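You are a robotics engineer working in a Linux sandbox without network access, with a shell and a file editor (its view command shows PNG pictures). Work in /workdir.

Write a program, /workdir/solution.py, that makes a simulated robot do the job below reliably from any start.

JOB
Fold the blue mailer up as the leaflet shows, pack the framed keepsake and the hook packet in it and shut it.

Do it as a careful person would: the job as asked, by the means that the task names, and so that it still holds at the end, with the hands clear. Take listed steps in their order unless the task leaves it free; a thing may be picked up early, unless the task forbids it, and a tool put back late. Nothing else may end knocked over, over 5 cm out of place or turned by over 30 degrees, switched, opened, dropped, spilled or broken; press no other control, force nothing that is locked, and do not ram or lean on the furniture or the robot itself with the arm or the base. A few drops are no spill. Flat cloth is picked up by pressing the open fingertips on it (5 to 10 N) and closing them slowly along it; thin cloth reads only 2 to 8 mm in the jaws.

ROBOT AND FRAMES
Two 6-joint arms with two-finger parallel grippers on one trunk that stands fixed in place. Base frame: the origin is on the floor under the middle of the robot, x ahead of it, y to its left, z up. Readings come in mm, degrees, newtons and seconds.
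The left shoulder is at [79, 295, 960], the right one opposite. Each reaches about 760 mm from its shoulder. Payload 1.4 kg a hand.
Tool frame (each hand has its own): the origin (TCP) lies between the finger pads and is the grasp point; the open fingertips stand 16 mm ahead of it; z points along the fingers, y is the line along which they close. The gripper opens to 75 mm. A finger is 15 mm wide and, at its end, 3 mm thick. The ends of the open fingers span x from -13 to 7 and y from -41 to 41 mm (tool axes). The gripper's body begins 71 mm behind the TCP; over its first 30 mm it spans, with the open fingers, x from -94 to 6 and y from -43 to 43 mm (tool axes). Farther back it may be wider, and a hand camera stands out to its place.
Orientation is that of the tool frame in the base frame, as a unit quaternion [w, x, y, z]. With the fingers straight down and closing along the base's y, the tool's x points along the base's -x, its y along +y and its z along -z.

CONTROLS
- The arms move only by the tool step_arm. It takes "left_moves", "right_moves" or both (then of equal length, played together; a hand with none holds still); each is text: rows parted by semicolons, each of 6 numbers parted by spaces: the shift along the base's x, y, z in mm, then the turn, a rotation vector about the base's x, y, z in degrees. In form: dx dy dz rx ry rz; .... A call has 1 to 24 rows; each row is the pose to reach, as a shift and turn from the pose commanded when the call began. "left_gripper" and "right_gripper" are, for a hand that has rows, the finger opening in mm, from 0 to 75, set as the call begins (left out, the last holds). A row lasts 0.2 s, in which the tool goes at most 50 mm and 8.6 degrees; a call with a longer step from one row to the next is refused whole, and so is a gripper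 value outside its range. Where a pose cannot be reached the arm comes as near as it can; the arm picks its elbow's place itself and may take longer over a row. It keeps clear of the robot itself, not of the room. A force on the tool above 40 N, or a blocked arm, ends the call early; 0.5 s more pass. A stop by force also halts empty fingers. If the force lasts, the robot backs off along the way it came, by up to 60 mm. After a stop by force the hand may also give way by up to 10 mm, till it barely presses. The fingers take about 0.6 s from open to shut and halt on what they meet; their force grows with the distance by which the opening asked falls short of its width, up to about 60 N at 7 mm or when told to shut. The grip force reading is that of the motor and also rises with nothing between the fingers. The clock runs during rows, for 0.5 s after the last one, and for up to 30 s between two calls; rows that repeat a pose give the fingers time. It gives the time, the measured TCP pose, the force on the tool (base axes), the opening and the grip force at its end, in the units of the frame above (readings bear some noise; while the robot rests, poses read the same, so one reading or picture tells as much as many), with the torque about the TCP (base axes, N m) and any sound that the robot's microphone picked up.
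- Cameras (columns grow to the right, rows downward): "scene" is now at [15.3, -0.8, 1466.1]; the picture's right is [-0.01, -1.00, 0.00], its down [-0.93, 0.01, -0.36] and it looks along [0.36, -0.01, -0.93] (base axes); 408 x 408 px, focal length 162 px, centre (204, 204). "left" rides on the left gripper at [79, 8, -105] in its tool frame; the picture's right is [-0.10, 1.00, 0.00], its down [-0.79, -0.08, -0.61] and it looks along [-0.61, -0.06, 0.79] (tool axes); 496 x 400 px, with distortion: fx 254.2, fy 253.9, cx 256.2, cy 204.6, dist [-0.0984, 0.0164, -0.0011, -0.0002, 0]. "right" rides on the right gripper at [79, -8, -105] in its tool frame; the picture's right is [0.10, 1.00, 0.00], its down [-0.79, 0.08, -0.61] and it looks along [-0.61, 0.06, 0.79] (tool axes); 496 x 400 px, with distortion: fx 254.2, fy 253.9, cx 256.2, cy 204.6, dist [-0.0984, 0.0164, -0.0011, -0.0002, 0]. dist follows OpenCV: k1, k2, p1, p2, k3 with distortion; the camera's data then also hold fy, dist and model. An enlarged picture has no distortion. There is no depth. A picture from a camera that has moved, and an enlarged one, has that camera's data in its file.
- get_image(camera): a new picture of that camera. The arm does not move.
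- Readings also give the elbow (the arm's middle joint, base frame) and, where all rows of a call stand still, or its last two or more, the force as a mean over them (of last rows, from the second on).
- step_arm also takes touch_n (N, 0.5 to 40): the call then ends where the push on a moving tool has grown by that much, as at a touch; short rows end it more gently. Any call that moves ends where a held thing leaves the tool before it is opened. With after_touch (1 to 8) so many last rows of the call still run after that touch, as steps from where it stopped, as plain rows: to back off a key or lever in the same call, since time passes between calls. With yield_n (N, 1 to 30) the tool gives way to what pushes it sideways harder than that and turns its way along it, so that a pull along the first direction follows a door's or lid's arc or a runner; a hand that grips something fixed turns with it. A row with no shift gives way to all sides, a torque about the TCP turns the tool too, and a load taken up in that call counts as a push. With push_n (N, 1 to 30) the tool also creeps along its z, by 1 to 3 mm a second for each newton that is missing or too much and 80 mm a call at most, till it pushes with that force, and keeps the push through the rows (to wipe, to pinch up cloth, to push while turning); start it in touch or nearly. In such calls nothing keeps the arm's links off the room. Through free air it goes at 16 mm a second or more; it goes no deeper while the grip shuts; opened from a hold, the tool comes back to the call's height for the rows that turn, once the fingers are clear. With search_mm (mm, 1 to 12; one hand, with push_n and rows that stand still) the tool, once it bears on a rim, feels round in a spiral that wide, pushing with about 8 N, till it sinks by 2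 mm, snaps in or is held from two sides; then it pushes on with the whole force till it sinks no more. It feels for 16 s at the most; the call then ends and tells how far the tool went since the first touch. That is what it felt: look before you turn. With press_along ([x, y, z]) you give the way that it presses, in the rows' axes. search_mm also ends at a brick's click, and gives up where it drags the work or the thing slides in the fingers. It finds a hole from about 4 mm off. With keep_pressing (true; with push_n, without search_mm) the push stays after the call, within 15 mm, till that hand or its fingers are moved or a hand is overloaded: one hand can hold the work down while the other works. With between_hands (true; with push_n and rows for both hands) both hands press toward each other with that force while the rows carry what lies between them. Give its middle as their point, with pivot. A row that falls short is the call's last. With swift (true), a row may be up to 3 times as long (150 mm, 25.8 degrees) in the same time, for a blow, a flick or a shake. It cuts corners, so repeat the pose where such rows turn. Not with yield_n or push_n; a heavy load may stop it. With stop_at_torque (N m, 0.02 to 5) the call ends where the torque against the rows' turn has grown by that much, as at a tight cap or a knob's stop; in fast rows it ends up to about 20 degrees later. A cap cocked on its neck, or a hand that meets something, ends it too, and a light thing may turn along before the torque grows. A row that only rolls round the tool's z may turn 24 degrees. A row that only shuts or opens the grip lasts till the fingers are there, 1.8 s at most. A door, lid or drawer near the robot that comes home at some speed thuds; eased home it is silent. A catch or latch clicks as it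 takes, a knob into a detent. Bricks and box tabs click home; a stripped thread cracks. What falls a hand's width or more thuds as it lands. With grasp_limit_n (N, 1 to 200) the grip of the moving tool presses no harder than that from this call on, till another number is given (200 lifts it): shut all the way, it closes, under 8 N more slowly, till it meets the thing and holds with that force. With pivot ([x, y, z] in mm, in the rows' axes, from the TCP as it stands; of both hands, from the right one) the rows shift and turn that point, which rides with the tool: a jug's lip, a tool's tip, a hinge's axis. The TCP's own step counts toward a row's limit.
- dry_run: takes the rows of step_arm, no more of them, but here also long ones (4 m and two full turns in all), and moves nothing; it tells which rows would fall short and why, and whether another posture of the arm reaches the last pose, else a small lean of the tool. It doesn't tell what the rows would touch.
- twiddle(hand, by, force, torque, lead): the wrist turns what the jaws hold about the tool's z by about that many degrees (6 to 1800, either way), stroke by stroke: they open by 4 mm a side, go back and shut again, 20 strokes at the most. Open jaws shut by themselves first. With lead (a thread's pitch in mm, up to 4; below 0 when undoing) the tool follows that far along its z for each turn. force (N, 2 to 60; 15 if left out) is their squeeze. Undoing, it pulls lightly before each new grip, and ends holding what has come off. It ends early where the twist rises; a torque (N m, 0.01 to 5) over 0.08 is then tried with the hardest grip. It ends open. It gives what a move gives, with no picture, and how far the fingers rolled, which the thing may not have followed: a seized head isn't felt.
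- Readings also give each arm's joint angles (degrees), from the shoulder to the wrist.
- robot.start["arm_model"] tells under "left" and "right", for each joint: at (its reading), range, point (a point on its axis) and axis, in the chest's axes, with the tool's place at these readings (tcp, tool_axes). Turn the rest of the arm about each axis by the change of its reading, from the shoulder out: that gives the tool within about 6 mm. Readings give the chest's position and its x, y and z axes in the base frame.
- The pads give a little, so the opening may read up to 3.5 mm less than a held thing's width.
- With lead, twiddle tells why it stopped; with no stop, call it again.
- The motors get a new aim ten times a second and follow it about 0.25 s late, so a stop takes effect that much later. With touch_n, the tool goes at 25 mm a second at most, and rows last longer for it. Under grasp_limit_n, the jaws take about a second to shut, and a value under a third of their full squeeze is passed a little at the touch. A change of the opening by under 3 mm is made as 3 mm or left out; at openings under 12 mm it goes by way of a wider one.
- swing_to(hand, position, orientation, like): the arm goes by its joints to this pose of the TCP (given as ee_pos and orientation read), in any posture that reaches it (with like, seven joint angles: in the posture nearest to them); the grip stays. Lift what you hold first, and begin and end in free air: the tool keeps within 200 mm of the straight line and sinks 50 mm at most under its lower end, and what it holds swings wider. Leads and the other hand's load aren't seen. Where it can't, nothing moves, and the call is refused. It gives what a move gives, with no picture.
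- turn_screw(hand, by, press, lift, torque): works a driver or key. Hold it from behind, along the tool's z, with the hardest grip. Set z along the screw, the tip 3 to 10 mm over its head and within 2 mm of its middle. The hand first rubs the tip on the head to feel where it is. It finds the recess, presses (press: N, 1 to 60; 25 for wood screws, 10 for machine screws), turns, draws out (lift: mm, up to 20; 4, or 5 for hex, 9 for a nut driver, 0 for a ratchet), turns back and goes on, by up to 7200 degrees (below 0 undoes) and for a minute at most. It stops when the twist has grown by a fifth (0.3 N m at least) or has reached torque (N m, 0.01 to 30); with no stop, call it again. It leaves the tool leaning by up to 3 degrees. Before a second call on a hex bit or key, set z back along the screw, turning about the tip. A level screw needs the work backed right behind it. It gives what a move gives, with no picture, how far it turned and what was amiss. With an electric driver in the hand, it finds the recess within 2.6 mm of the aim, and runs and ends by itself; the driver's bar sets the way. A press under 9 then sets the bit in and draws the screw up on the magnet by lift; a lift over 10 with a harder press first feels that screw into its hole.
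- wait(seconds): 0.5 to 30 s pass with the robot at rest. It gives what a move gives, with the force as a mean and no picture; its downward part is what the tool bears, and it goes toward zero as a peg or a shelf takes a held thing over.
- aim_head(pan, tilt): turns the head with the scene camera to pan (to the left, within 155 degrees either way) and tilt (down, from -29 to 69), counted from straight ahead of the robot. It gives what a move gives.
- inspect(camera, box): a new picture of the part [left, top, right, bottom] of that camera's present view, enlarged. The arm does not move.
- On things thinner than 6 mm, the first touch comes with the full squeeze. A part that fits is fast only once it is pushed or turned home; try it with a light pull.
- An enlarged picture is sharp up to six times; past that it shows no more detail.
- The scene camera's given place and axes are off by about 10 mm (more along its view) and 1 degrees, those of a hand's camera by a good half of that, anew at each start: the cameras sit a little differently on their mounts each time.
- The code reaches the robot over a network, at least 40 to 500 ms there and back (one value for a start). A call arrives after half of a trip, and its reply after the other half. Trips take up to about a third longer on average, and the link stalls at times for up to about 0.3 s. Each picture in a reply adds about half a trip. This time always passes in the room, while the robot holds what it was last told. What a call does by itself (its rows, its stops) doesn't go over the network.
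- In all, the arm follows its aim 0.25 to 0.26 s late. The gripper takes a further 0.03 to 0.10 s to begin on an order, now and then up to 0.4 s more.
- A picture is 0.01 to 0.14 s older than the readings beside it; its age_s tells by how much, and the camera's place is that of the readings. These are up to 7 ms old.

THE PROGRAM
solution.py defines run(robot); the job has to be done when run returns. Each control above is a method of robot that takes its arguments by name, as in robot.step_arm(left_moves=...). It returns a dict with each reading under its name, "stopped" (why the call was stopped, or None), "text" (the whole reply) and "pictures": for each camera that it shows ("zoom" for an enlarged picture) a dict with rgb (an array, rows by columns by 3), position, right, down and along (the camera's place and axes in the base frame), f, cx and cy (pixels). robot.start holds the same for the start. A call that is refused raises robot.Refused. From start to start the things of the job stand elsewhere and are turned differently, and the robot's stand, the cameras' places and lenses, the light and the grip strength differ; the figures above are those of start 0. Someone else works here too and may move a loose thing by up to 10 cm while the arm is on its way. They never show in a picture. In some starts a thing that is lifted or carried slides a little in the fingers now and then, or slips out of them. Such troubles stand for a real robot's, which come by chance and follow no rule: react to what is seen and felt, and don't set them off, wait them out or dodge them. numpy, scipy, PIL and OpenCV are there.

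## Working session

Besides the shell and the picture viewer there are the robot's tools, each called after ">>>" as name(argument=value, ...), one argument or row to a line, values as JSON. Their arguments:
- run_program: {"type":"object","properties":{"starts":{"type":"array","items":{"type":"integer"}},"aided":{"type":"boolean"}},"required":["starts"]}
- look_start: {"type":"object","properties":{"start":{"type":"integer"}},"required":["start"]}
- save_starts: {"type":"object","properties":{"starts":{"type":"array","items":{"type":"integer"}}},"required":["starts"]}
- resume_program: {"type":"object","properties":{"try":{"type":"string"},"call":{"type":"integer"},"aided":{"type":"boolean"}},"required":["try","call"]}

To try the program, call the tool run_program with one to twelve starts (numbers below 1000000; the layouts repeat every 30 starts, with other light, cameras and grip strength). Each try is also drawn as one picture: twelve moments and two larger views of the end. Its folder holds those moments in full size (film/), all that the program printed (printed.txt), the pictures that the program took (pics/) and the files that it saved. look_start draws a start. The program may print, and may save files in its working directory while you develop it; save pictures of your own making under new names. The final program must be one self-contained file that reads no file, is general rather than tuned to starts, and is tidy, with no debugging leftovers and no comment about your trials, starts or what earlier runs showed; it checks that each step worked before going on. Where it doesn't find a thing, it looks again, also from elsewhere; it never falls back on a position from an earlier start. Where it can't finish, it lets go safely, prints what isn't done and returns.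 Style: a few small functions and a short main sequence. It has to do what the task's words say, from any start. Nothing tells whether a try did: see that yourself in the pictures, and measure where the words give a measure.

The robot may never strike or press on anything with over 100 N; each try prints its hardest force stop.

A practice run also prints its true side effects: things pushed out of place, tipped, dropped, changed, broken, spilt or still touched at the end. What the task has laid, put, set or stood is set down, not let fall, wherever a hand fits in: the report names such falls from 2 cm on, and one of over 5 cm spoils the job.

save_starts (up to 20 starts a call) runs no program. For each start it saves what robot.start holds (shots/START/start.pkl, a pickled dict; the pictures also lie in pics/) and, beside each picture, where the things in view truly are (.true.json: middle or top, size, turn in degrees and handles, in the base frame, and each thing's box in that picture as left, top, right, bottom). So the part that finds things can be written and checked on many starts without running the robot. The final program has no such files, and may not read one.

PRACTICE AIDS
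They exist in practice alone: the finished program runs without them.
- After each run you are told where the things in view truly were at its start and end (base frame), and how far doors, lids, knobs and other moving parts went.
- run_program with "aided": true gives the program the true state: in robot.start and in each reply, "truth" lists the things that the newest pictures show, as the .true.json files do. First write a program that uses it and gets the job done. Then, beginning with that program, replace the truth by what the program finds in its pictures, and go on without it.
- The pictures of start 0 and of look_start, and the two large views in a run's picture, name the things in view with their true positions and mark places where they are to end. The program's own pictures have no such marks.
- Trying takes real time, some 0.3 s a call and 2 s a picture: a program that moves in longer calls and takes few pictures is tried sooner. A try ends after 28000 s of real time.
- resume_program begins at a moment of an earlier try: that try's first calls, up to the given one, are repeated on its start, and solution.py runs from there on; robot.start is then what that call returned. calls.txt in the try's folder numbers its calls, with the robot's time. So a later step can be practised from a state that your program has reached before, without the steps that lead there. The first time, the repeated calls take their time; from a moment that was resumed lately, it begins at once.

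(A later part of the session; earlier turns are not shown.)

```bash
cd /workdir/dev; cat p3.py p4.py
```

```text
# ---------------------------------------------------------------- cameras

class View:
    """A picture with its lens and the camera's pose."""

    def __init__(self, picture):
        self.rgb = picture['rgb']
        self.K = np.array([[picture['f'], 0, picture['cx']], [0, picture.get('fy', picture['f']), picture['cy']], [0, 0, 1]])
        self.dist = np.array(picture.get('dist', np.zeros(5)), float)
        self.pose = pose(square(np.array([picture['right'], picture['down'], picture['along']]).T), picture['position'])

    def project(self, points, camera=None):
        """Pixel coordinates, with whole numbers at the middle of pixels."""
        p = apply(inv(self.pose if camera is None else camera), points)
        xy = p[..., :2] / np.maximum(p[..., 2:], 5)
        r2 = np.minimum((xy ** 2).sum(-1, keepdims=True), 3)
        xy = xy * (1 + self.dist[0] * r2 + self.dist[1] * r2 ** 2)
        return xy * self.K.diagonal()[:2] + self.K[:2, 2] - 0.5

    def rays(self, pixels):
        """Directions in the camera's own axes, of length one along its view."""
        xy = cv2.undistortPointsIter(np.reshape(np.add(pixels, 0.5), (-1, 1, 2)), self.K, self.dist * [1, 1, 0, 0, 0],
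                                     None, None, (3, 30, 1e-9))
        return np.c_[xy.reshape(-1, 2), np.ones(len(xy))]

    def from_above(self, image, corner, size, per_mm, z):
        """An image made from this view, laid onto a level plane, rows along x and columns along y."""
        x, y = np.meshgrid(*(corner[i] + np.arange(int(size[i] * per_mm)) / per_mm for i in (0, 1)), indexing='ij')
        pixels = self.project(np.dstack([x, y, np.full_like(x, z)])).astype(np.float32)
        return cv2.remap(image, pixels, None, cv2.INTER_LINEAR)


def on_plane(camera, rays, z):
    """Where rays meet the level plane at z, and how far that is along the view."""
    directions = rays @ camera[:3, :3].T
    depth = (z - camera[2, 3]) / np.minimum(directions[:, 2], -0.05)
    return camera[:3, 3] + depth[:, None] * directions, depth


def head_view(rig, points=None, margin=0):
    """A picture of the scene camera: all of it, or enlarged round some points."""
    if points is None:
        rig.whole = view = View(rig.call('get_image', camera='scene')['pictures']['scene'])
        return view
    pixels = rig.whole.project(np.reshape(points, (-1, 3)), rig.whole.pose @ rig.head_fix)
    half = np.clip(np.ptp(pixels, axis=0).max() / 2 + margin / 5, 34, 200)
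    x, y = np.clip((pixels.min(0) + pixels.max(0)) / 2, half, len(rig.whole.rgb) - half)
    box = [int(round(c)) for c in (x - half, y - half, x + half, y + half)]
    view = View(rig.call('inspect', camera='scene', box=box)['pictures']['zoom'])
    view.pose = view.pose @ rig.head_fix
    return view


def hand_view(rig, side):
    """A picture of a hand's camera, posed by the calibrated arm."""
    arm = rig.arms[side]
    view = View(rig.call('get_image', camera=side)['pictures'][side])
    view.q, view.seat = arm.q, inv(read_pose(rig.reading, side)) @ view.pose
    view.pose = arm.true() @ view.seat @ arm.mount
    return view


def blue_mask(rgb):
    smooth = cv2.GaussianBlur(rgb.astype(np.float32), (0, 0), 0.7)
    red, blue = smooth[..., 0], smooth[..., 2]
    return ((blue - red) / (blue + red + 10) > 0.22).astype(np.uint8)


def blank_edge(view):
    """Rays to the border of the largest blue patch, where it meets something lighter."""
    smooth = cv2.GaussianBlur(view.rgb.astype(np.float32), (0, 0), 0.7)
    count, labels, sizes, _ = cv2.connectedComponentsWithStats(blue_mask(view.rgb))
    if count < 2:
        return np.zeros((0, 3))
    patch = (labels == 1 + np.argmax(sizes[1:, 4])).astype(np.uint8)
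    points = np.vstack([c[:, 0] for c in cv2.findContours(patch, cv2.RETR_LIST, cv2.CHAIN_APPROX_NONE)[0]])[::3]
    soft = cv2.GaussianBlur(patch.astype(np.float32), (0, 0), 2)
    normals = -np.dstack([cv2.Sobel(soft, -1, 1, 0), cv2.Sobel(soft, -1, 0, 1)])[points[:, 1], points[:, 0]]
    strength = np.linalg.norm(normals, axis=1)
    keep = (strength > 0.9) & (points > 6).all(1) & (points < np.array(patch.shape[::-1]) - 7).all(1)
    if not keep.any():
        return np.zeros((0, 3))
    points, normals = points[keep], normals[keep] / strength[keep, None]
    steps = np.arange(-5, 6.01, 0.25)
    across = cv2.remap(smooth, (points[:, None] + steps[:, None] * normals[:, None]).astype(np.float32), None, cv2.INTER_LINEAR)
    blueness = across[..., 2] - across[..., 0]
    first = np.argmax(blueness < 0.5 * blueness[:, :4].mean(1, keepdims=True), axis=1)
    keep = (first > 4) & (across[:, -1, 0] > 1.8 * across[:, 0, 0])
    if not keep.any():
        return np.zeros((0, 3))
    return view.rays((points + (steps[first] - 0.125)[:, None] * normals)[keep])


def find_blank(rig):
    """Rough pose of the flat blank from the whole scene picture, or None."""
    corner, per_mm, view = np.array([-200, -800]), 0.2, head_view(rig)
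    blue = blue_mask(view.from_above(view.rgb, corner, (1400, 1700), per_mm, TABLE)).astype(np.float32)
    best = (0.7, None)
    for yaw in range(-180, 180, 3):
        mask = blank_mask(per_mm, yaw=yaw)
        ring = cv2.dilate(mask, np.ones((7, 7), np.uint8)) - mask
        _, score, _, (column, row) = cv2.minMaxLoc(cv2.matchTemplate(blue, mask - ring.astype(np.float32), cv2.TM_CCORR))
        if score / mask.sum() > best[0]:
            best = (score / mask.sum(), (*(corner + 340 + np.array([row, column]) / per_mm), yaw))
    return best[1]


def finger_points(views):
    """Rays to the two open fingertips, which stay dark in all of a hand's pictures, with their places on the tool."""
    light = np.max([view.rgb.max(2) for view in views], axis=0).astype(np.float32)
    found = []
    for point in ((6.9, -38.6, 16), (6.9, 38.6, 16)):
        x, y = np.round(views[0].project(point, views[0].seat)).astype(int) - 50
        window = cv2.resize(light[y:y + 100, x:x + 100], None, fx=4, fy=4, interpolation=cv2.INTER_CUBIC)
        level = (np.percentile(window, 3) + np.percentile(window[:40], 30)) / 2
        _, labels, sizes, _ = cv2.connectedComponentsWithStats((window < level).astype(np.uint8))
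        finger = 1 + np.argmax(sizes[1:, 4])
        top = sizes[finger, 1]
        if 2 < top < 370 and top + sizes[finger, 3] == len(window):
            column = np.nonzero(labels[top + 8] == finger)[0].mean() + 0.5
            found.append((views[0].rays([x + column / 4 - 0.5, y + top / 4 - 0.5])[0], np.array(point)))
    return found


# ---------------------------------------------------------------- calibration

HOME = np.array([0, 10, 100, 70, 90, 0.0])   # in this posture the tool is where it is read, however its wrist is off


def park(rig, *sides):
    """Swing arms out of the scene camera's way."""
    rig.swing(**{side: np.array([-40.0, 10, 105, 60, 90, -20]) for side in sides or SIDES})


def viewing_joints(arm, box, count=9):
    """Postures that show the blank to the hand's camera from well-spread directions, in a short order."""
    found = []
    for q in np.random.default_rng(0).uniform([-10, 5, 30, -40, 50, -70], [65, 75, 135, 70, 130, 100], (5000, 6)):
        T = arm.true(q)
        camera, along = apply(inv(box) @ T, (79, 0, -105)), (inv(box) @ T)[:3, :3] @ (-0.61, 0, 0.79)
        if (820 < T[2, 3] < 910 and T[2, 2] < -0.5 and along[2] < -0.45 and 150 < camera[2] < 290
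                and SIDES[arm.side] * T[1, 3] > -180 and T[0, 3] < 640):
            spot = camera - along * camera[2] / along[2]
            found.append((max(abs(spot[0] - 60) / 150, abs(spot[1]) / 170, 1), q))
    limit = sorted(aside for aside, _ in found)[4 * count]
    found = np.array([q for aside, q in found if aside <= limit])
    chosen = [found[0]]
    while len(chosen) < count:
        chosen.append(found[np.argmax(np.min([np.linalg.norm((found - q) * [2, 2, 1, 1, 1.5, 0.7], axis=1) for q in chosen], 0))])
    order = [arm.q]
    while chosen:
        order.append(chosen.pop(int(np.argmin([np.abs(q - order[-1]).max() for q in chosen]))))
    return order[1:]


def tamed(errors, scale):
    """Errors of which those far beyond the scale count for little in a sum of squares."""
    return np.sign(errors) * scale * np.sqrt(np.log1p((errors / scale) ** 2))


def fit_calibration(rig, place, hand_views, scene_view):
    """Fit joint offsets, camera mounts and the blank's pose to the blank's outline.  Returns the share that fits."""
    distance = outline_field()
    edges = {view: blank_edge(view) for view in [scene_view] + sum(hand_views.values(), [])}
    bent = {view: view.q + rig.arms[side].sag(view.q) for side, views in hand_views.items() for view in views}
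    shifting = {view: rig.arms[side].shifting(view.q) for side, views in hand_views.items() for view in views}
    fingers = {side: finger_points(views) for side, views in hand_views.items()}
    arm_spread = [1.0, 2, 2, 4, 3, 4] + [6, 6, 9, 0.6, 0.6, 0.6] + [3, 3, 1, 0.4, 0.4]
    spread = np.array([30, 30, 3] + [10, 10, 20, 1, 1, 1] + arm_spread * 2)

    def unpack(x):
        for arm, part in zip(rig.arms.values(), x[9:].reshape(2, -1)):
            arm.offset, arm.mount = part[:6], nudge(part[6:12])
            arm.zeroing = (arm.chain(HOME)[0] - arm.chain(HOME + arm.offset * (0, 0, 0, 1, 1, 1))[0])[:3, 3]
            arm.stand = pose(p=part[12:15]) @ about(arm.points[0], (*part[15:], 0), 1)
        rig.box, rig.head_fix = flat_pose(*(place + x[:3])), nudge(x[3:9])

    def misfit(view, camera):
        points, depth = on_plane(inv(rig.box) @ camera, edges[view], CARD)
        return distance(points) / depth * view.K[0, 0]

    def errors(x):
        """Pixels by which the outline and the fingertips are off."""
        unpack(x)
        outline, tips = [misfit(scene_view, scene_view.pose @ rig.head_fix)], []
        for side, views in hand_views.items():
            arm = rig.arms[side]
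            for view in views:
                q = bent[view] + arm.offset + shifting[view] @ arm.zeroing
                outline.append(misfit(view, arm.stand @ arm.chain(q)[0] @ view.seat @ arm.mount))
            for ray, point in fingers[side]:
                seen = apply(inv(views[0].seat @ arm.mount), point)
                tips.extend(views[0].K[0, 0] * (seen / seen[2] - ray)[:2])
        return np.concatenate(outline), np.array(tips)

    def residuals(x, scale):
        outline, tips = errors(x)
        return np.r_[tamed(outline, scale), 5 * tamed(tips, 4 * scale), 3 * x / spread]

    x = np.zeros(len(spread))
    for scale in (20, 6, 2, 1):
        x = least_squares(residuals, x, args=(scale,), x_scale=spread, max_nfev=12).x
    return np.mean(np.abs(errors(x)[0]) < 2)


def calibrate(rig):
    """Find the blank and, with it as the pattern, learn where the hands and cameras truly are."""
    park(rig)
    rig.move(grip={'left': 75, 'right': 75}, grasp_limit_n=200)
    for pan, tilt in ((5, 62), (5, 62), (25, 55), (-20, 55), (5, 62)):
        rig.call('aim_head', pan=pan, tilt=tilt)
        rig.head_fix = np.eye(4)
        place = find_blank(rig)
        if place is None:
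            continue
        box, views = flat_pose(*place), {}
        for side, arm in rig.arms.items():
            views[side] = []
            for q in viewing_joints(arm, box):
                rig.swing(**{side: q})
                rig.call('wait', seconds=0.5)
                views[side].append(hand_view(rig, side))
            park(rig, side)
        scene, again = head_view(rig, mailer_corners(box, {}), 50), find_blank(rig)
        unmoved = again is not None and np.abs(np.subtract(again, place)).max() < 8
        if unmoved and fit_calibration(rig, np.array(place), views, scene) > 0.6:
            return
    raise GiveUp('finding the flat mailer')

# ---------------------------------------------------------------- tracking the mailer

def cut_edges(name):
    """For each side of a panel's outline, whether it is a cut edge (brown) rather than a crease."""
    outline = np.array(PANELS[name][3], float)
    ends = np.stack([outline, np.roll(outline, -1, 0)])
    creases = [(at, axis) for other, (parent, at, axis, _) in PANELS.items() if parent and name in (other, parent)]
    return ~np.any([(np.abs((ends - at) @ (-axis[1], axis[0])) < 0.1).all(0) for at, axis in creases], axis=0)


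CUTS = {name: cut_edges(name) for name in PANELS}
TRAVEL = {'front': (0, 115), 'back': (0, 115), 'ear': (-20, 115), 'outer': (0, 95), 'rim': (0, 100), 'inner': (0, 105),
          'wing': (-15, 115), 'lid': (-20, 30), 'tuck': (-10, 100)}


def creases(*names):
    """name -> the range of angles in which that crease is sought."""
    return {name: TRAVEL[name.split()[-1]] for name in names}


def draw_mailer(view, box, angles):
    """What the view would show of the mailer: 1 on its blue faces, 0 on its cut edges and around it."""
    canvas, drawn = np.zeros(2 * np.array(view.rgb.shape[:2]), np.uint8), []
    for name, frame in panel_frames(box, angles).items():
        outline = np.array(PANELS[name][3], float)
        up = np.sign((view.pose[:3, 3] - frame[:3, 3]) @ frame[:3, 2]) * CARD / 2
        corners = apply(frame, [np.c_[outline, np.full(len(outline), z)] for z in (up, -up)])
        drawn.append((corners[..., 2].mean(), name, np.round((view.project(corners) * 2 + 0.5) * 8).astype(np.int32)))
    for _, name, (near, far) in sorted(drawn, key=lambda item: item[0]):
        sides = np.stack([near, np.roll(near, -1, 0), np.roll(far, -1, 0), far], axis=1)
        for side, cut in zip(sides, CUTS[name]):
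            cv2.fillConvexPoly(canvas, side, 0 if cut else 255, shift=3)
        cv2.fillPoly(canvas, [near], 255, shift=3)
    return cv2.resize(canvas, view.rgb.shape[1::-1], interpolation=cv2.INTER_AREA).astype(np.float32) / 255


def arm_mask(rig, view):
    """1 where an arm may be in the view."""
    def block(low, high):
        return np.array(np.meshgrid(*zip(low, high))).reshape(3, -1).T

    mask, ball = np.zeros(view.rgb.shape[:2], np.uint8), np.vstack([np.eye(3), -np.eye(3), block((-0.6,) * 3, (0.6,) * 3)])
    for arm in rig.arms.values():
        T, (_, joints, axes), wide = arm.true(), arm.chain(arm.q), arm.opening / 2
        parts = [np.vstack([joints[a] + 66 * ball, joints[b] + 66 * ball]) for a, b in ((1, 2), (2, 3), (3, 5))]
        parts.append(np.vstack([joints[4] + 50 * ball, joints[4] + SIDES[arm.side] * 45 * axes[4] + 50 * ball]))
        parts += [apply(T, np.vstack(blocks)) for blocks in (
            [block((-14, -wide - 7, 19), (11, wide + 7, 19)), block((-98, -wide - 32, -60), (12, wide + 32, -60))],
            [block((-102, -max(52, wide + 32), -60), (16, max(52, wide + 32), -125)), (-44, 0, -200) + 45 * ball],
            [(87, 0, -115) + 36 * ball, (-20, 0, -150) + 20 * ball])]
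        for part in parts:
            cv2.fillConvexPoly(mask, cv2.convexHull(np.round(view.project(part)).astype(np.int32)), 1)
    return mask


def blueness(view):
    """From 0 on the table to 1 on the mailer, whatever the light's colour."""
    smooth = cv2.GaussianBlur(view.rgb.astype(np.float32), (0, 0), 0.6)
    ratio = (smooth[..., 2] - smooth[..., 0]) / (smooth[..., 2] + smooth[..., 0] + 10)
    light = smooth[..., 1] > np.percentile(smooth[..., 1], 70)
    table, card = np.median(ratio[light]), np.percentile(ratio, 95)
    return np.clip((ratio - table) / max(card - table, 0.3) * 2 - 0.25, 0, 1)


def fit_mailer(view, hidden, box, angles, free):
    """Fit the mailer's place and the angles of the free creases to a view.

    Returns its pose, the angles, and the share of its picture that is left unexplained.
    """
    seen = blueness(view)
    patches = cv2.morphologyEx((seen > 0.5).astype(np.uint8), cv2.MORPH_CLOSE, np.ones((7, 7)))
    holes = cv2.dilate((ndimage.binary_fill_holes(patches | hidden) > (patches | hidden)).astype(np.uint8), np.ones((3, 3)))
    known = (1 - (hidden | holes)).astype(np.float32)
    limits = np.array([(-150, 150), (-150, 150), (-90, 90), *free.values()], float).T
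    steps = np.r_[1, 1, 0.5, np.full(len(free), 1.5)]
    guess = x = np.clip([0, 0, 0] + [angles.get(name, 0) for name in free], *limits)

    def state(x):
        return box @ pose(rot(z=x[2]), (*x[:2], 0)), {**angles, **dict(zip(free, x[3:]))}

    def error(x, blur):
        every = max(2, int(blur))
        return cv2.GaussianBlur((draw_mailer(view, *state(x)) - seen) * known, (0, 0), blur)[::every, ::every].ravel()

    def refine(x, blur, count):
        for _ in range(4):
            now = error(x, blur)
            J = np.array([error(x + d, blur) - error(x - d, blur) for d in np.diag(steps)[:count]]) / 2
            weighted, stay = J / (1 + (now / 0.6) ** 2), np.where(np.arange(count) < 3, 1e-4, 0.02 / blur ** 2)
            change = np.linalg.solve(weighted @ J.T + np.diag(stay), -weighted @ now - stay * ((x - guess) / steps)[:count])
            x = np.clip(x + np.r_[np.clip(change, -12, 12), np.zeros(len(x) - count)] * steps, *limits)
            if np.abs(change).max() < 0.2:
                break
        return x

    def scan(x):
        for i in range(3, len(x)):
            tries = [np.r_[x[:i], angle, x[i + 1:]] for angle in np.r_[x[i], np.arange(*limits[:, i], 3)]]
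            x = min(tries, key=lambda y: (error(y, 1.5) ** 2).sum() + 0.01 * abs(y[i] - guess[i]))
        return x

    x = refine(refine(x, 10, 3), 4, 3)
    for blur in (3, 1.2):
        x = refine(scan(x), blur, len(x))
    drawn = draw_mailer(view, *state(x))
    near = cv2.dilate(drawn, np.ones((41, 41))) * known
    wrong = cv2.morphologyEx((np.abs(drawn - seen) * near > 0.6).astype(np.uint8), cv2.MORPH_OPEN, np.ones((5, 5)))
    return *state(x), wrong.sum() / max((drawn * known).sum(), 1)


def search_mailer(view, hidden, box, angles):
    """The pose round about the known one at which the mailer would cover most of the blue in a view."""
    score = (2 * blueness(view) - 1) * (1 - hidden)
    poses = [box @ pose(rot(z=yaw), (u, v, 0)) for u in range(-140, 141, 35) for v in range(-140, 141, 35) for yaw in range(-45, 46, 15)]
    return max(poses, key=lambda T: (draw_mailer(view, T, angles) * score).sum())


def look(rig, free, *outcomes, hands_away=True):
    """Find the mailer's place and the angles of its free creases anew; outcomes are likely new angles."""
    if hands_away:
        park(rig)
    guesses = [{**rig.angles, **outcome} for outcome in (*outcomes, {}) if set(outcome) <= set(free)]
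    corners, fits = np.vstack([mailer_corners(rig.box, angles) for angles in guesses]), []
    for wide in (False, True):
        view = head_view(rig, corners, 170 if wide else 45)
        hidden = arm_mask(rig, view)
        for angles in guesses:
            box = search_mailer(view, hidden, rig.box, angles) if wide else rig.box
            fits.append(fit_mailer(view, hidden, box, angles, free))
            if fits[-1][2] < 0.004:
                break
        box, angles, unexplained = min(fits, key=lambda fit: fit[2])
        if unexplained < 0.025:
            break
    if unexplained > 0.15:
        raise GiveUp('keeping sight of the mailer')
    rig.box, rig.angles = box, angles
    if wide:
        rig.box, rig.angles, _ = fit_mailer(view := head_view(rig, mailer_corners(box, angles), 45), arm_mask(rig, view), box, angles, free)


def confirm(rig, within=7):
    """With a hand about to touch the mailer, make sure that it is still where it was seen."""
    view = head_view(rig, mailer_corners(rig.box, rig.angles), 45)
    box, _, unexplained = fit_mailer(view, arm_mask(rig, view), rig.box, rig.angles, {})
    if (np.abs(place_of(inv(rig.box) @ box)) > (within, within, within / 2)).any() or unexplained > 0.2:
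        raise Mishap('the mailer is no longer where it was')


# ---------------------------------------------------------------- the table

MAP_CORNER, MAP_SIZE, MAP_STEP = np.array([120, -620]), (800, 1240), 4


def tints(view):
    """Redness, blueness and brightness of each pixel, as logarithms, relative to the bare table."""
    logs = np.log(cv2.GaussianBlur(view.rgb.astype(np.float32), (0, 0), 0.8) + 4)
    spots = np.round(view.project(np.mgrid[250:700:8, -420:400:8, TABLE:TABLE + 1].reshape(3, -1).T)).astype(int)
    samples = logs[tuple(spots[((spots >= 0) & (spots < logs.shape[1::-1])).all(1)].T[::-1])]
    paleness = samples.min(1)
    logs -= np.median(samples[paleness >= np.percentile(paleness, 75)], axis=0)
    return logs[..., 0] - logs[..., 1], logs[..., 2] - logs[..., 1], logs[..., 1]


def survey(rig):
    """Find the table's front edge, and map how far each place on it is from anything but the mailer."""
    view = head_view(rig, [(200, y, TABLE) for y in (-480, 480)], 20)
    red, blue, bright = tints(view)
    bare = (np.abs(red) < 0.09) & (np.abs(blue) < 0.13) & (bright > -0.6)
    mailer = cv2.dilate(draw_mailer(view, rig.box, rig.angles), np.ones((11, 11))) > 0.5
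    bare, covered = (view.from_above(mask.astype(np.uint8), MAP_CORNER, MAP_SIZE, 1 / MAP_STEP, TABLE)
                     for mask in (bare, mailer | (arm_mask(rig, view) > 0)))
    firsts = np.argmax(cv2.erode(bare & ~covered, np.ones((12, 1)), anchor=(0, 0)), axis=0)
    columns = [c for c in range(75, 260) if not covered[max(firsts[c] - 4, 0):firsts[c], c].any()]
    slope, first = stats.theilslopes(firsts[columns], np.subtract(columns, 185), method='joint')[:2]
    free = bare | covered | (np.arange(len(bare))[:, None] < first + 5 + slope * (np.arange(bare.shape[1]) - 185))
    rig.edge = int(MAP_CORNER[0] + MAP_STEP * first)
    rig.room = MAP_STEP * ndimage.distance_transform_edt(cv2.morphologyEx(free, cv2.MORPH_CLOSE, np.ones((3, 3))))


def room_at(rig, points):
    return ndimage.map_coordinates(rig.room, ((np.asarray(points)[:, :2] - MAP_CORNER) / MAP_STEP).T, order=1, mode='nearest').min()


def best_place(rig, ideal):
    """The pose near the ideal x and y where the mailer stands safely on the table, with room to work round it."""
    corners = mailer_corners(np.eye(4), rig.angles)
    low = corners[corners[:, 2] < 30]
    border = np.vstack([(1 - t) * low + t * low[:, None] for t in (0, 0.25, 0.5)]).reshape(-1, 3)
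    border = np.unique(np.round(border / 12) * 12, axis=0)
    hand_room = np.array([(u, low[:, 1].min() - 35, 0) for u in (-40, 0, 40)])

    def cost(place):
        on_way = min(room_at(rig, apply(flat_pose(*(place_of(rig.box) * (1 - t) + t * np.r_[place, 0])), border)) for t in (0.4, 0.7))
        there = room_at(rig, apply(flat_pose(*place, 0), np.vstack([border, hand_room])))
        return (((place - ideal) / (20, 50)) ** 2).sum() + (max(0, 25 - there) / 4) ** 2 + (max(0, 6 - on_way) / 2) ** 2

    places = [np.array([x, y]) for x in range(max(340, rig.edge + 84), max(430, rig.edge + 100), 8) for y in range(20, 260, 12)]
    return flat_pose(*min(places, key=cost), 0)
```

```bash
cd /workdir/dev; cat p5.py p6.py p7.py
```

```text
# ---------------------------------------------------------------- basic moves

CORNER = np.array([5.0, 0.0, 16.0])   # the fingertips' foremost corner when the hand leans toward its camera
READY = np.array([0, 60, 90, 50, 90, 0.0])
OTHER = {'left': 'right', 'right': 'left'}


def hand(yaw=0.0, roll=0.0, pitch=0.0):
    """Fingers down, then leaned back by pitch and to the right by roll, then turned by yaw."""
    return rot(z=yaw) @ rot(x=roll) @ rot(y=-pitch) @ DOWN


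def tool(rig, place, R, point=TIP):
    """The tool pose with one of its points at a place in the mailer's frame."""
    return rig.box @ pose(R, np.asarray(place, float) - R @ point)


def raised(T, height):
    return pose(p=(0, 0, height)) @ T


def on_panel(rig, name, point, **angles):
    """A point of the flat blank, where it now is in the mailer's frame."""
    return apply(panel_frames(np.eye(4), {**rig.angles, **angles})[name], point)


def aside(rig, side):
    """A tool pose well clear of the mailer, beside it."""
    s = SIDES[side]
    return tool(rig, (-10, 240 * s, 170), hand(0, -s * 25, 15))


def come(rig, side, T=None):
    """Swing a hand to a pose in free air, by default beside the mailer."""
    rig.swing(**{side: rig.arms[side].joints_for(aside(rig, side) if T is None else T, READY)})


def hold_down(rig, side, place, R, force, opening):
    """Press the fingertips on the mailer's floor and leave them there."""
    on = tool(rig, (*place, CARD), R, CORNER)
    come(rig, side)
    rig.move(grip={side: opening}, pace=40, grasp_limit_n=200, **{side: [raised(on, 120), raised(on, 12)]})
    rig.settle(side, within=2)
    confirm(rig)
    rig.move(push={side: (0, 0, -4)}, pace=6, **{side: on})
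    rig.move(push={side: (0, 0, -force)}, rows=4, **{side: on})


def hold_floor(rig, side):
    hold_down(rig, side, (-14, 42 * SIDES[side]), hand(-22 * SIDES[side], -6 * SIDES[side], 26), 25, 0)


def relax(rig, side):
    """Take the pressure off a hand, where it is."""
    arm = rig.arms[side]
    rig.move(rows=4, **{side: arm.goal if gap(arm.true(), arm.goal)[0] < 10 else arm.true()})


def stand_back(rig, side):
    relax(rig, side)
    rig.move(pace=30, **{side: [raised(rig.arms[side].goal, height) for height in (10, 120)]})
    rig.move(pace=40, **{side: aside(rig, side)})


def pinch(rig, side):
    """Shut the fingers on a single layer of card."""
    rig.move(grip={side: 0}, push={side: rig.arms[side].push}, grasp_limit_n=200, hold=4)
    if not 0.8 < rig.arms[side].opening < 5:
        raise Mishap(f'the {side} hand did not get hold of the card')


def withdraw(rig):
    """Put back what is held, take off all pressure, let go of any card and draw both hands back the way they came."""
    if rig.taken_at is not None:
        goal, back, rig.taken_at = rig.arms['right'].goal, rig.taken_at, None
        rig.move(right=[raised(goal, TABLE + 105 - goal[2, 3]), raised(back, 80), back])
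        rig.move(grip={'right': 75}, grasp_limit_n=200, hold=3)
    for side, arm in rig.arms.items():
        if arm.push.any():
            relax(rig, side)
    for side, arm in rig.arms.items():
        if np.linalg.norm(apply(inv(rig.box), arm.goal[:3, 3])[:2]) < 400 or arm.goal[2, 3] < TABLE + 100:
            rig.move(grip={side: min(arm.opening + 20, 75)}, grasp_limit_n=200, hold=2)
            back = arm.goal @ pose(p=(0, 0, -45))
            rig.move(**{side: [back, raised(back, max(0, TABLE + 130 - back[2, 3]))]})


def slide(rig, target):
    """Drag the flat blank to a pose with a fingertip of each hand on its side panels."""
    def at(box, side):
        s = SIDES[side]
        return pose(R := hand(-48 * s, 0, 28), apply(box, (0, 134 * s, CARD)) - R @ CORNER)

    beyond = between(rig.box, target, 1.12)
    rig.swing(**{side: arm.joints_for(raised(at(rig.box, side), 110), READY) for side, arm in rig.arms.items()})
    rig.move(grip=dict.fromkeys(SIDES, 0), grasp_limit_n=200, **{side: raised(at(rig.box, side), 14) for side in SIDES})
    confirm(rig)
    rig.move(push=dict.fromkeys(SIDES, (0, 0, -4)), pace=6, **{side: at(rig.box, side) for side in SIDES})
    rig.move(push=dict.fromkeys(SIDES, (0, 0, -9)), rows=3, **{side: at(rig.box, side) for side in SIDES})
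    ways = {side: (at(beyond, side) - at(rig.box, side))[:3, 3] for side in SIDES}
    pull = {side: 4.5 * way / max(np.linalg.norm(way), 10) + (0, 0, -9) for side, way in ways.items()}
    for shares in ([0.1], [0.4, 0.7, 1]):
        rig.move(push=pull, pace=12, **{side: [at(between(rig.box, beyond, t), side) for t in shares] for side in SIDES})
    rig.move(rows=3, **{side: at(beyond, side) for side in SIDES})
    rig.move(pace=30, **{side: [raised(at(beyond, side), height) for height in (10, 120)] for side in SIDES})


# ---------------------------------------------------------------- front and back walls

def by_front(rig, out, up, tilt, pitch=25, finger=0.0, side='left'):
    """A hand closing along u and tilted toward the lid, with a point between its fingertips so far from the front crease."""
    s = SIDES[side]
    return tool(rig, (-61.5 - out, 45 * s, CARD / 2 + up), rot(y=tilt) @ hand(-90 * s, 0, pitch), CORNER + (0, finger, 0))


def prise_front(rig):
    """Lever the flat front wall up by its edge with one finger, while the other presses on the floor."""
    def at(tilt, opening, height=0.0):
        return by_front(rig, -10, CARD / 2 + felt + height, tilt, finger=opening / 2)

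    def pressing(force, opening=0.0):
        return {'left': np.r_[0, 0, -force, rig.box[:3, 1] * force * opening / 2]}

    arm, felt = rig.arms['left'], 0.0
    come(rig, 'left')
    rig.move(left=[at(-3, 75, 110), at(-3, 75, 8)], grip={'left': 75}, pace=40, grasp_limit_n=200)
    rig.settle('left', within=2)
    confirm(rig)
    for depth in (3, 6):
        rig.move(left=at(-3, 75, -depth), pace=4)
        if (arm.true() - arm.goal)[2, 3] > 1.5:
            break
    felt = min((arm.true() - at(-3, 75))[2, 3], 3)
    rig.move(left=at(-3, 75), push=pressing(23), rows=4)
    rig.move(left=at(-3, 68), grip={'left': 0}, push=pressing(23), grasp_limit_n=18, hold=4)
    most = next((tilt for tilt in range(48, 36, -2) if arm.joints_for(at(tilt, 57))[3] < arm.high[3] - 6), 36)
    for tilt, last in ((most - 12, False), (most, True)):
        rig.move(left=at(tilt, 57), push=pressing(23, 57), pace=32, ease=last, hold=12 * last)
        if arm.opening < 50:
            break
    for opening in np.linspace(max(arm.opening, 0), 74, 4):
        rig.move(left=at(tilt, opening), grip={'left': opening}, push=pressing(6, opening), grasp_limit_n=200, rows=2)
    rig.move(left=at(tilt, 74, 12))
    rig.move(left=[by_front(rig, 62, 50, 0, finger=-35), by_front(rig, 62, 120, 0, finger=-35)])


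def raise_front(rig):
    """Push the front wall up by its edge with one finger, and on over so far that it stays standing."""
    def behind(angle, out, up):
        return by_front(rig, 60 * cosd(angle) + out, 60 * sind(angle) + up, 0, 42, -35)

    def resisting(angle, reach):
        return rig.box[:3, :3] @ (sind(angle), 0, cosd(angle)) * (1.4 * angle + 36) / reach

    def on_face(angle, opening=40):
        T = by_front(rig, 44 * cosd(angle) + 2 * sind(angle), 44 * sind(angle) - 2 * cosd(angle), 0, 42, -opening / 2)
        return T, opening, resisting(angle, 44)

    rest = rig.angles['front']
    under = max(3 - 60 * sind(rest), -22)
    come(rig, 'left')
    rig.move(left=[behind(rest, 8, 90), behind(rest, 8, 25)], grip={'left': 70}, pace=40, grasp_limit_n=200)
    hold_down(rig, 'right', (30, -62), hand(35, 0, 20), 25, 30)
    rig.move(left=[behind(rest, 8, under), behind(rest, -2, under)], pace=10)
    for angle in (45, 65):
        if angle > rest:
            rig.move(left=behind(angle, -3, under), push={'left': resisting(angle, 60)}, pace=6)
    rig.force_through('left', [on_face(88, 70), on_face(100, 55), on_face(115), on_face(130)], most=4, pace=6)
    for angle, force in ((142, (3.3, 0, -4.6)), (151, (4, 0, -9))):
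        rig.move(left=on_face(angle)[0], push={'left': rig.box[:3, :3] @ force}, pace=6, rows=4)
    rig.call('wait', seconds=7)
    rig.move(left=[on_face(angle)[0] for angle in (130, 105, 78)] + [raised(on_face(78)[0], 70)])
    stand_back(rig, 'right')
    rig.move(left=aside(rig, 'left'), pace=40)


def grab_front(rig, side='left', pitch=15):
    """Pinch the standing front wall.  Returns the hand's pose in the mailer's frame."""
    angle = rig.angles['front']
    grasp = by_front(rig, 38 * cosd(angle), 38 * sind(angle), angle - 90, pitch, side=side)
    come(rig, side)
    rig.move(grip={side: 36}, pace=40, grasp_limit_n=200, **{side: [raised(grasp, 90), raised(grasp, 32)]})
    rig.settle(side, within=2)
    confirm(rig)
    rig.move(pace=12, **{side: grasp})
    pinch(rig, side)
    return inv(rig.box) @ grasp


def let_go_front(rig, side='left'):
    rig.move(grip={side: 30}, hold=2)
    rig.move(pace=30, **{side: [raised(rig.arms[side].goal, 90), aside(rig, side)]})


def carry(rig, target):
    """Slide the mailer to a pose by its standing front wall."""
    rig.move(left=target @ grab_front(rig), pace=12, hold=1)
    let_go_front(rig)


def rolled(rig, edge, angle):
    """The mailer's pose when it is tipped sideways about the line v = edge."""
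    return rig.box @ about(np.array([0, edge, 0.0]), (-np.sign(edge), 0, 0), angle)


def raise_back(rig):
    """Lift the blank's right side, pinch the back wall's right ear and fold the wall over by it."""
    def on_ear(box, back, ear, out=0, slant=24):
        along, across = np.array([-sind(slant), cosd(slant), 0]), np.array([-cosd(slant), -sind(slant), 0])
        grasp = pose(np.array([across, np.cross(along, across), along]).T, (101.5, -132, 0) - out * along)
        return panel_frames(box, {'back': back, 'right back ear': ear})['right back ear'] @ grasp

    def tipped(angle, turn=0):
        return rig.box @ pose(rot(z=turn)) @ about(np.array([-61.5, 0, 0]), (0, -1, 0), angle)

    rest = rig.angles['back']
    turn, ear = np.interp(rest, (0, 50), (-9, 0)), np.interp(rest, (0, 50), (18, 0))
    grasp, lifted = grab_front(rig, pitch=25), tipped(0, turn) @ inv(rig.box) @ rolled(rig, 164, 13)
    come(rig, 'right')
    rig.move(left=lifted @ grasp, right=raised(on_ear(lifted, rest, ear, 90), 40), grip={'right': 66}, pace=30)
    rig.move(right=on_ear(lifted, rest, ear, 60))
    rig.settle('right', within=2)
    rig.move(right=on_ear(lifted, rest, ear), pace=12)
    try:
        pinch(rig, 'right')
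    except Mishap:
        rig.move(right=on_ear(lifted, rest, ear, 90), grip={'right': 30})
        rig.move(left=rig.box @ grasp)
        raise
    let_go_front(rig)
    park(rig, 'left')
    stages = ((22, -8, 10, 25), (22, -5, 25, 18), (20, -2, 50, 8), (20, 0, 75, 0), (16, 0, 100, -8), (12, 0, 127, -15), (10, 0, 153, -18))
    for tip, turn, back, ear in stages:
        if back > rest:
            load = (1.4 * back + 36) * np.r_[0, 0, -1 / 123, -rig.box[:3, 1]]
            rig.move(right=on_ear(tipped(tip, turn), back, ear), push={'right': load}, pace=12)
    rig.call('wait', seconds=9)
    rig.move(right=on_ear(tipped(5), 124, -17))
    rig.move(grip={'right': 60}, hold=1)
    rig.move(right=[on_ear(rig.box, 88, -4, out, 36) for out in (25, 85)] + [aside(rig, 'right')])


# ---------------------------------------------------------------- ears and side walls

EAR_IN = 72
LOCKED = {'outer': 90, 'rim': 85, 'inner': 95, 'front ear': 90, 'back ear': 90}


def push_ear(rig, side, wall, peak):
    """Sweep an ear round with the shut fingers, far enough past square that it stays square."""
    s, t, name = SIDES[side], 1 if wall == 'back' else -1, f'{side} {wall} ear'
    postures = {'front': [(-80, -22, 33), (-80, -14, 45), (-80, 8, 46), (-80, 17, 44)],
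                'back': [(-8, 45, 6), (0, 48, 22), (0, 45, 36), (0, 33, 40)]}[wall]

    def at(angle, behind=4, outward=0, up=0):
        height = np.interp(angle, [0, 75, 145], [12, 31, 13])
        place = apply(panel_frames(np.eye(4), {**rig.angles, name: angle})[name], (t * (61.5 + height), s * 144, -behind))
        yaw, roll, pitch = (np.interp(angle, [0, 45, 90, 140], column) for column in zip(*postures))
        return tool(rig, place + (0, s * outward, up), hand(s * yaw, -s * roll, pitch))

    first = min(rig.angles.get(name, 0), 70) - 8
    come(rig, side)
    rig.move(grip={side: 0}, pace=40, **{side: at(first, 22, 70, 80)})
    rig.move(**{side: [at(first, 22, 50, 15), at(first, 18)]})
    load = panel_frames(rig.box, {**rig.angles, name: peak})[name][:3, 2]
    rig.move(pace=10, push={side: 1.3 * load}, **{side: [at(a) for a in np.linspace(first, peak, 9)]})
    rig.call('wait', seconds=8)
    rig.move(**{side: [at(a) for a in (115, 85, 60)] + [at(60, 15, 40, 80)]})


def fold_ears(rig, side):
    hold_floor(rig, OTHER[side])
    for wall in ('back', 'front'):
        if rig.angles[f'{side} {wall} ear'] < EAR_IN:
            push_ear(rig, side, wall, 146)
    stand_back(rig, OTHER[side])


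def bend_sides(rig):
    """Tip the mailer onto each side in turn, which leaves the outer walls standing off the table."""
    grasp = grab_front(rig)
    for side, s in SIDES.items():
        if rig.angles[f'{side} outer'] < 17:
            rig.move(left=[rolled(rig, 103 * s, a) @ grasp for a in (15, 30, 45)], push={'left': (0, 0, -2)})
            rig.call('wait', seconds=5)
            rig.move(left=[rolled(rig, 103 * s, a) @ grasp for a in (30, 15, 0)])
    let_go_front(rig)


def jaws(rig, side, place, lean, finger=0.0, u=-6, pitch=22):
    """The tool pose, leaning outward, with a point between the fingertips at a place (outward, up) beside the floor."""
    s = SIDES[side]
    return tool(rig, (u, s * place[0], place[1]), hand(0, -s * lean, pitch), TIP + (0, s * finger, 0))


def square_wall(rig, side, wall):
    """Nudge a wall that has sagged outward back upright."""
    s, t = SIDES[side], 1 if wall == 'back' else -1
    R = {'front': hand(-75 * s, 30 * s, 35), 'back': hand(8 * s, -62 * s, -10)}[wall]

    def at(out, v=86, z=42):
        return tool(rig, (t * (63 + out), s * v, z), R, CORNER if wall == 'back' else TIP)

    come(rig, side)
    rig.move(grip={side: 0}, pace=30, **{side: [at(25, 200, 110), at(30, 130, 60), at(28)]})
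    rig.move(pace=8, push={side: -t * rig.box[:3, 0]}, hold=2, **{side: at(1 if wall == 'back' else -3)})
    rig.move(pace=30, **{side: [at(25), at(28, 130, 60), at(25, 200, 110)]})


def on_chain(outer, bend, reach=48):
    """A point (outward, up) on the outside of the inner wall, with the outer wall and both top creases at these angles."""
    legs = ((61.1, outer), (6.7, outer + bend), (reach, outer + 2 * bend), (-2, outer + 2 * bend + 90))
    return np.array([103.2, CARD / 2]) + sum(length * np.array([cosd(a), sind(a)]) for length, a in legs)


def mover(rig, side):
    """A shorthand for moving one hand and setting its opening."""
    return lambda way, opening=None, **options: rig.move(grip=None if opening is None else {side: opening}, **{side: way}, **options)


def roll_side(rig, side):
    """Raise an outer wall and roll the inner wall over the ears, ending with the fingers astride both."""
    go = mover(rig, side)
    come(rig, side)
    go(jaws(rig, side, (262, 70), 45), 0, pace=40, grasp_limit_n=200)
    go([jaws(rig, side, (250, 22), 45), jaws(rig, side, (217, 18), 45)])
    go([jaws(rig, side, on_chain(a, bend), 45 + a / 5, -2) for a, bend in ((22, 0), (36, 2), (50, 4), (62, 8), (72, 14))], pace=12)
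    for opening in (20, 40, 62):
        go(jaws(rig, side, on_chain(72, 14), 60, -opening / 2 - 2), opening, rows=2)
    for outer, bend, height in ((80, 24, 50), (85, 35, 48), (88, 47, 46), (90, 58, 40), (90, 70, 29)):
        lower = np.array([105 + height * cosd(outer), height])
        out, down = lower - on_chain(outer, bend)
        opening = np.hypot(out, down)
        go(jaws(rig, side, lower, np.degrees(np.arctan2(-down, out)), opening / 2), opening, pace=10, rows=3)
    go(jaws(rig, side, (105, 22), 0, 13), 26, pace=10, rows=3, push={side: (0, 0, -3)})


def snap_tabs(rig, side, clicks):
    """Squeeze a rolled wall and stroke it downward until its tabs are in their slots."""
    go, astride, low = mover(rig, side), jaws(rig, side, (100, 25), 0), jaws(rig, side, (105, 16), 0, 15)
    for squeeze in (12, 16, 20):
        go(astride, 0, hold=6, grasp_limit_n=45)
        if rig.arms[side].opening > 11.5:   # the tabs are wedged against the floor: grip lower down and ease them up
            go(low, 30, rows=3, push={side: (0, 0, -6)}, grasp_limit_n=200)
            go(low, rows=2, push={side: (0, 0, 1)})
            go(raised(astride, -7), 0, hold=6, push={side: (0, 0, 4)}, grasp_limit_n=45)
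        go(astride, 14, hold=3, grasp_limit_n=200)
        go(astride, 0, hold=6, grasp_limit_n=squeeze)
        for force in (8, 14, 19, 24):
            if rig.clicks < clicks:
                go(raised(astride, -4), push={side: (0, 0, -force)}, hold=2)
        go(astride, rows=3)
        go(astride, 20, hold=2, grasp_limit_n=200)
        if rig.clicks >= clicks:
            break
    go([jaws(rig, side, (100, 85), 0), aside(rig, side)])


def lock_side(rig, side, clicks):
    """Square the front and back walls, then roll one side wall over their ears until so many clicks have been heard."""
    hold_floor(rig, OTHER[side])
    for wall in ('back', 'front'):
        if rig.angles[wall] < 88 and side == 'right':
            square_wall(rig, side, wall)
    roll_side(rig, side)
    snap_tabs(rig, side, clicks)
    stand_back(rig, OTHER[side])
    if rig.clicks >= clicks:
        rig.angles.update({f'{side} {name}': angle for name, angle in LOCKED.items()}, front=89, back=90)


def press_home(rig, side):
    """Press on the inner edge of a locked wall's top, which drives its tabs right down into their slots."""
    s = SIDES[side]
    on_top = tool(rig, (-10, 96 * s, 64), rot(y=-18) @ hand(-90 * s))
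    come(rig, side, pose(p=rig.box[:3, :3] @ (-10, 130 * s, 70)) @ on_top)
    rig.move(grip={side: 0}, grasp_limit_n=200, **{side: [raised(on_top, 40), raised(on_top, 9)]})
    rig.settle(side)
    confirm(rig)
    for force in (4, 14, 22, 28):
        rig.move(push={side: (0, 0, -force)}, pace=5, rows=3, **{side: on_top})
    rig.call('wait', seconds=2)
    rig.move(rows=6, **{side: on_top})
    stand_back(rig, side)
```

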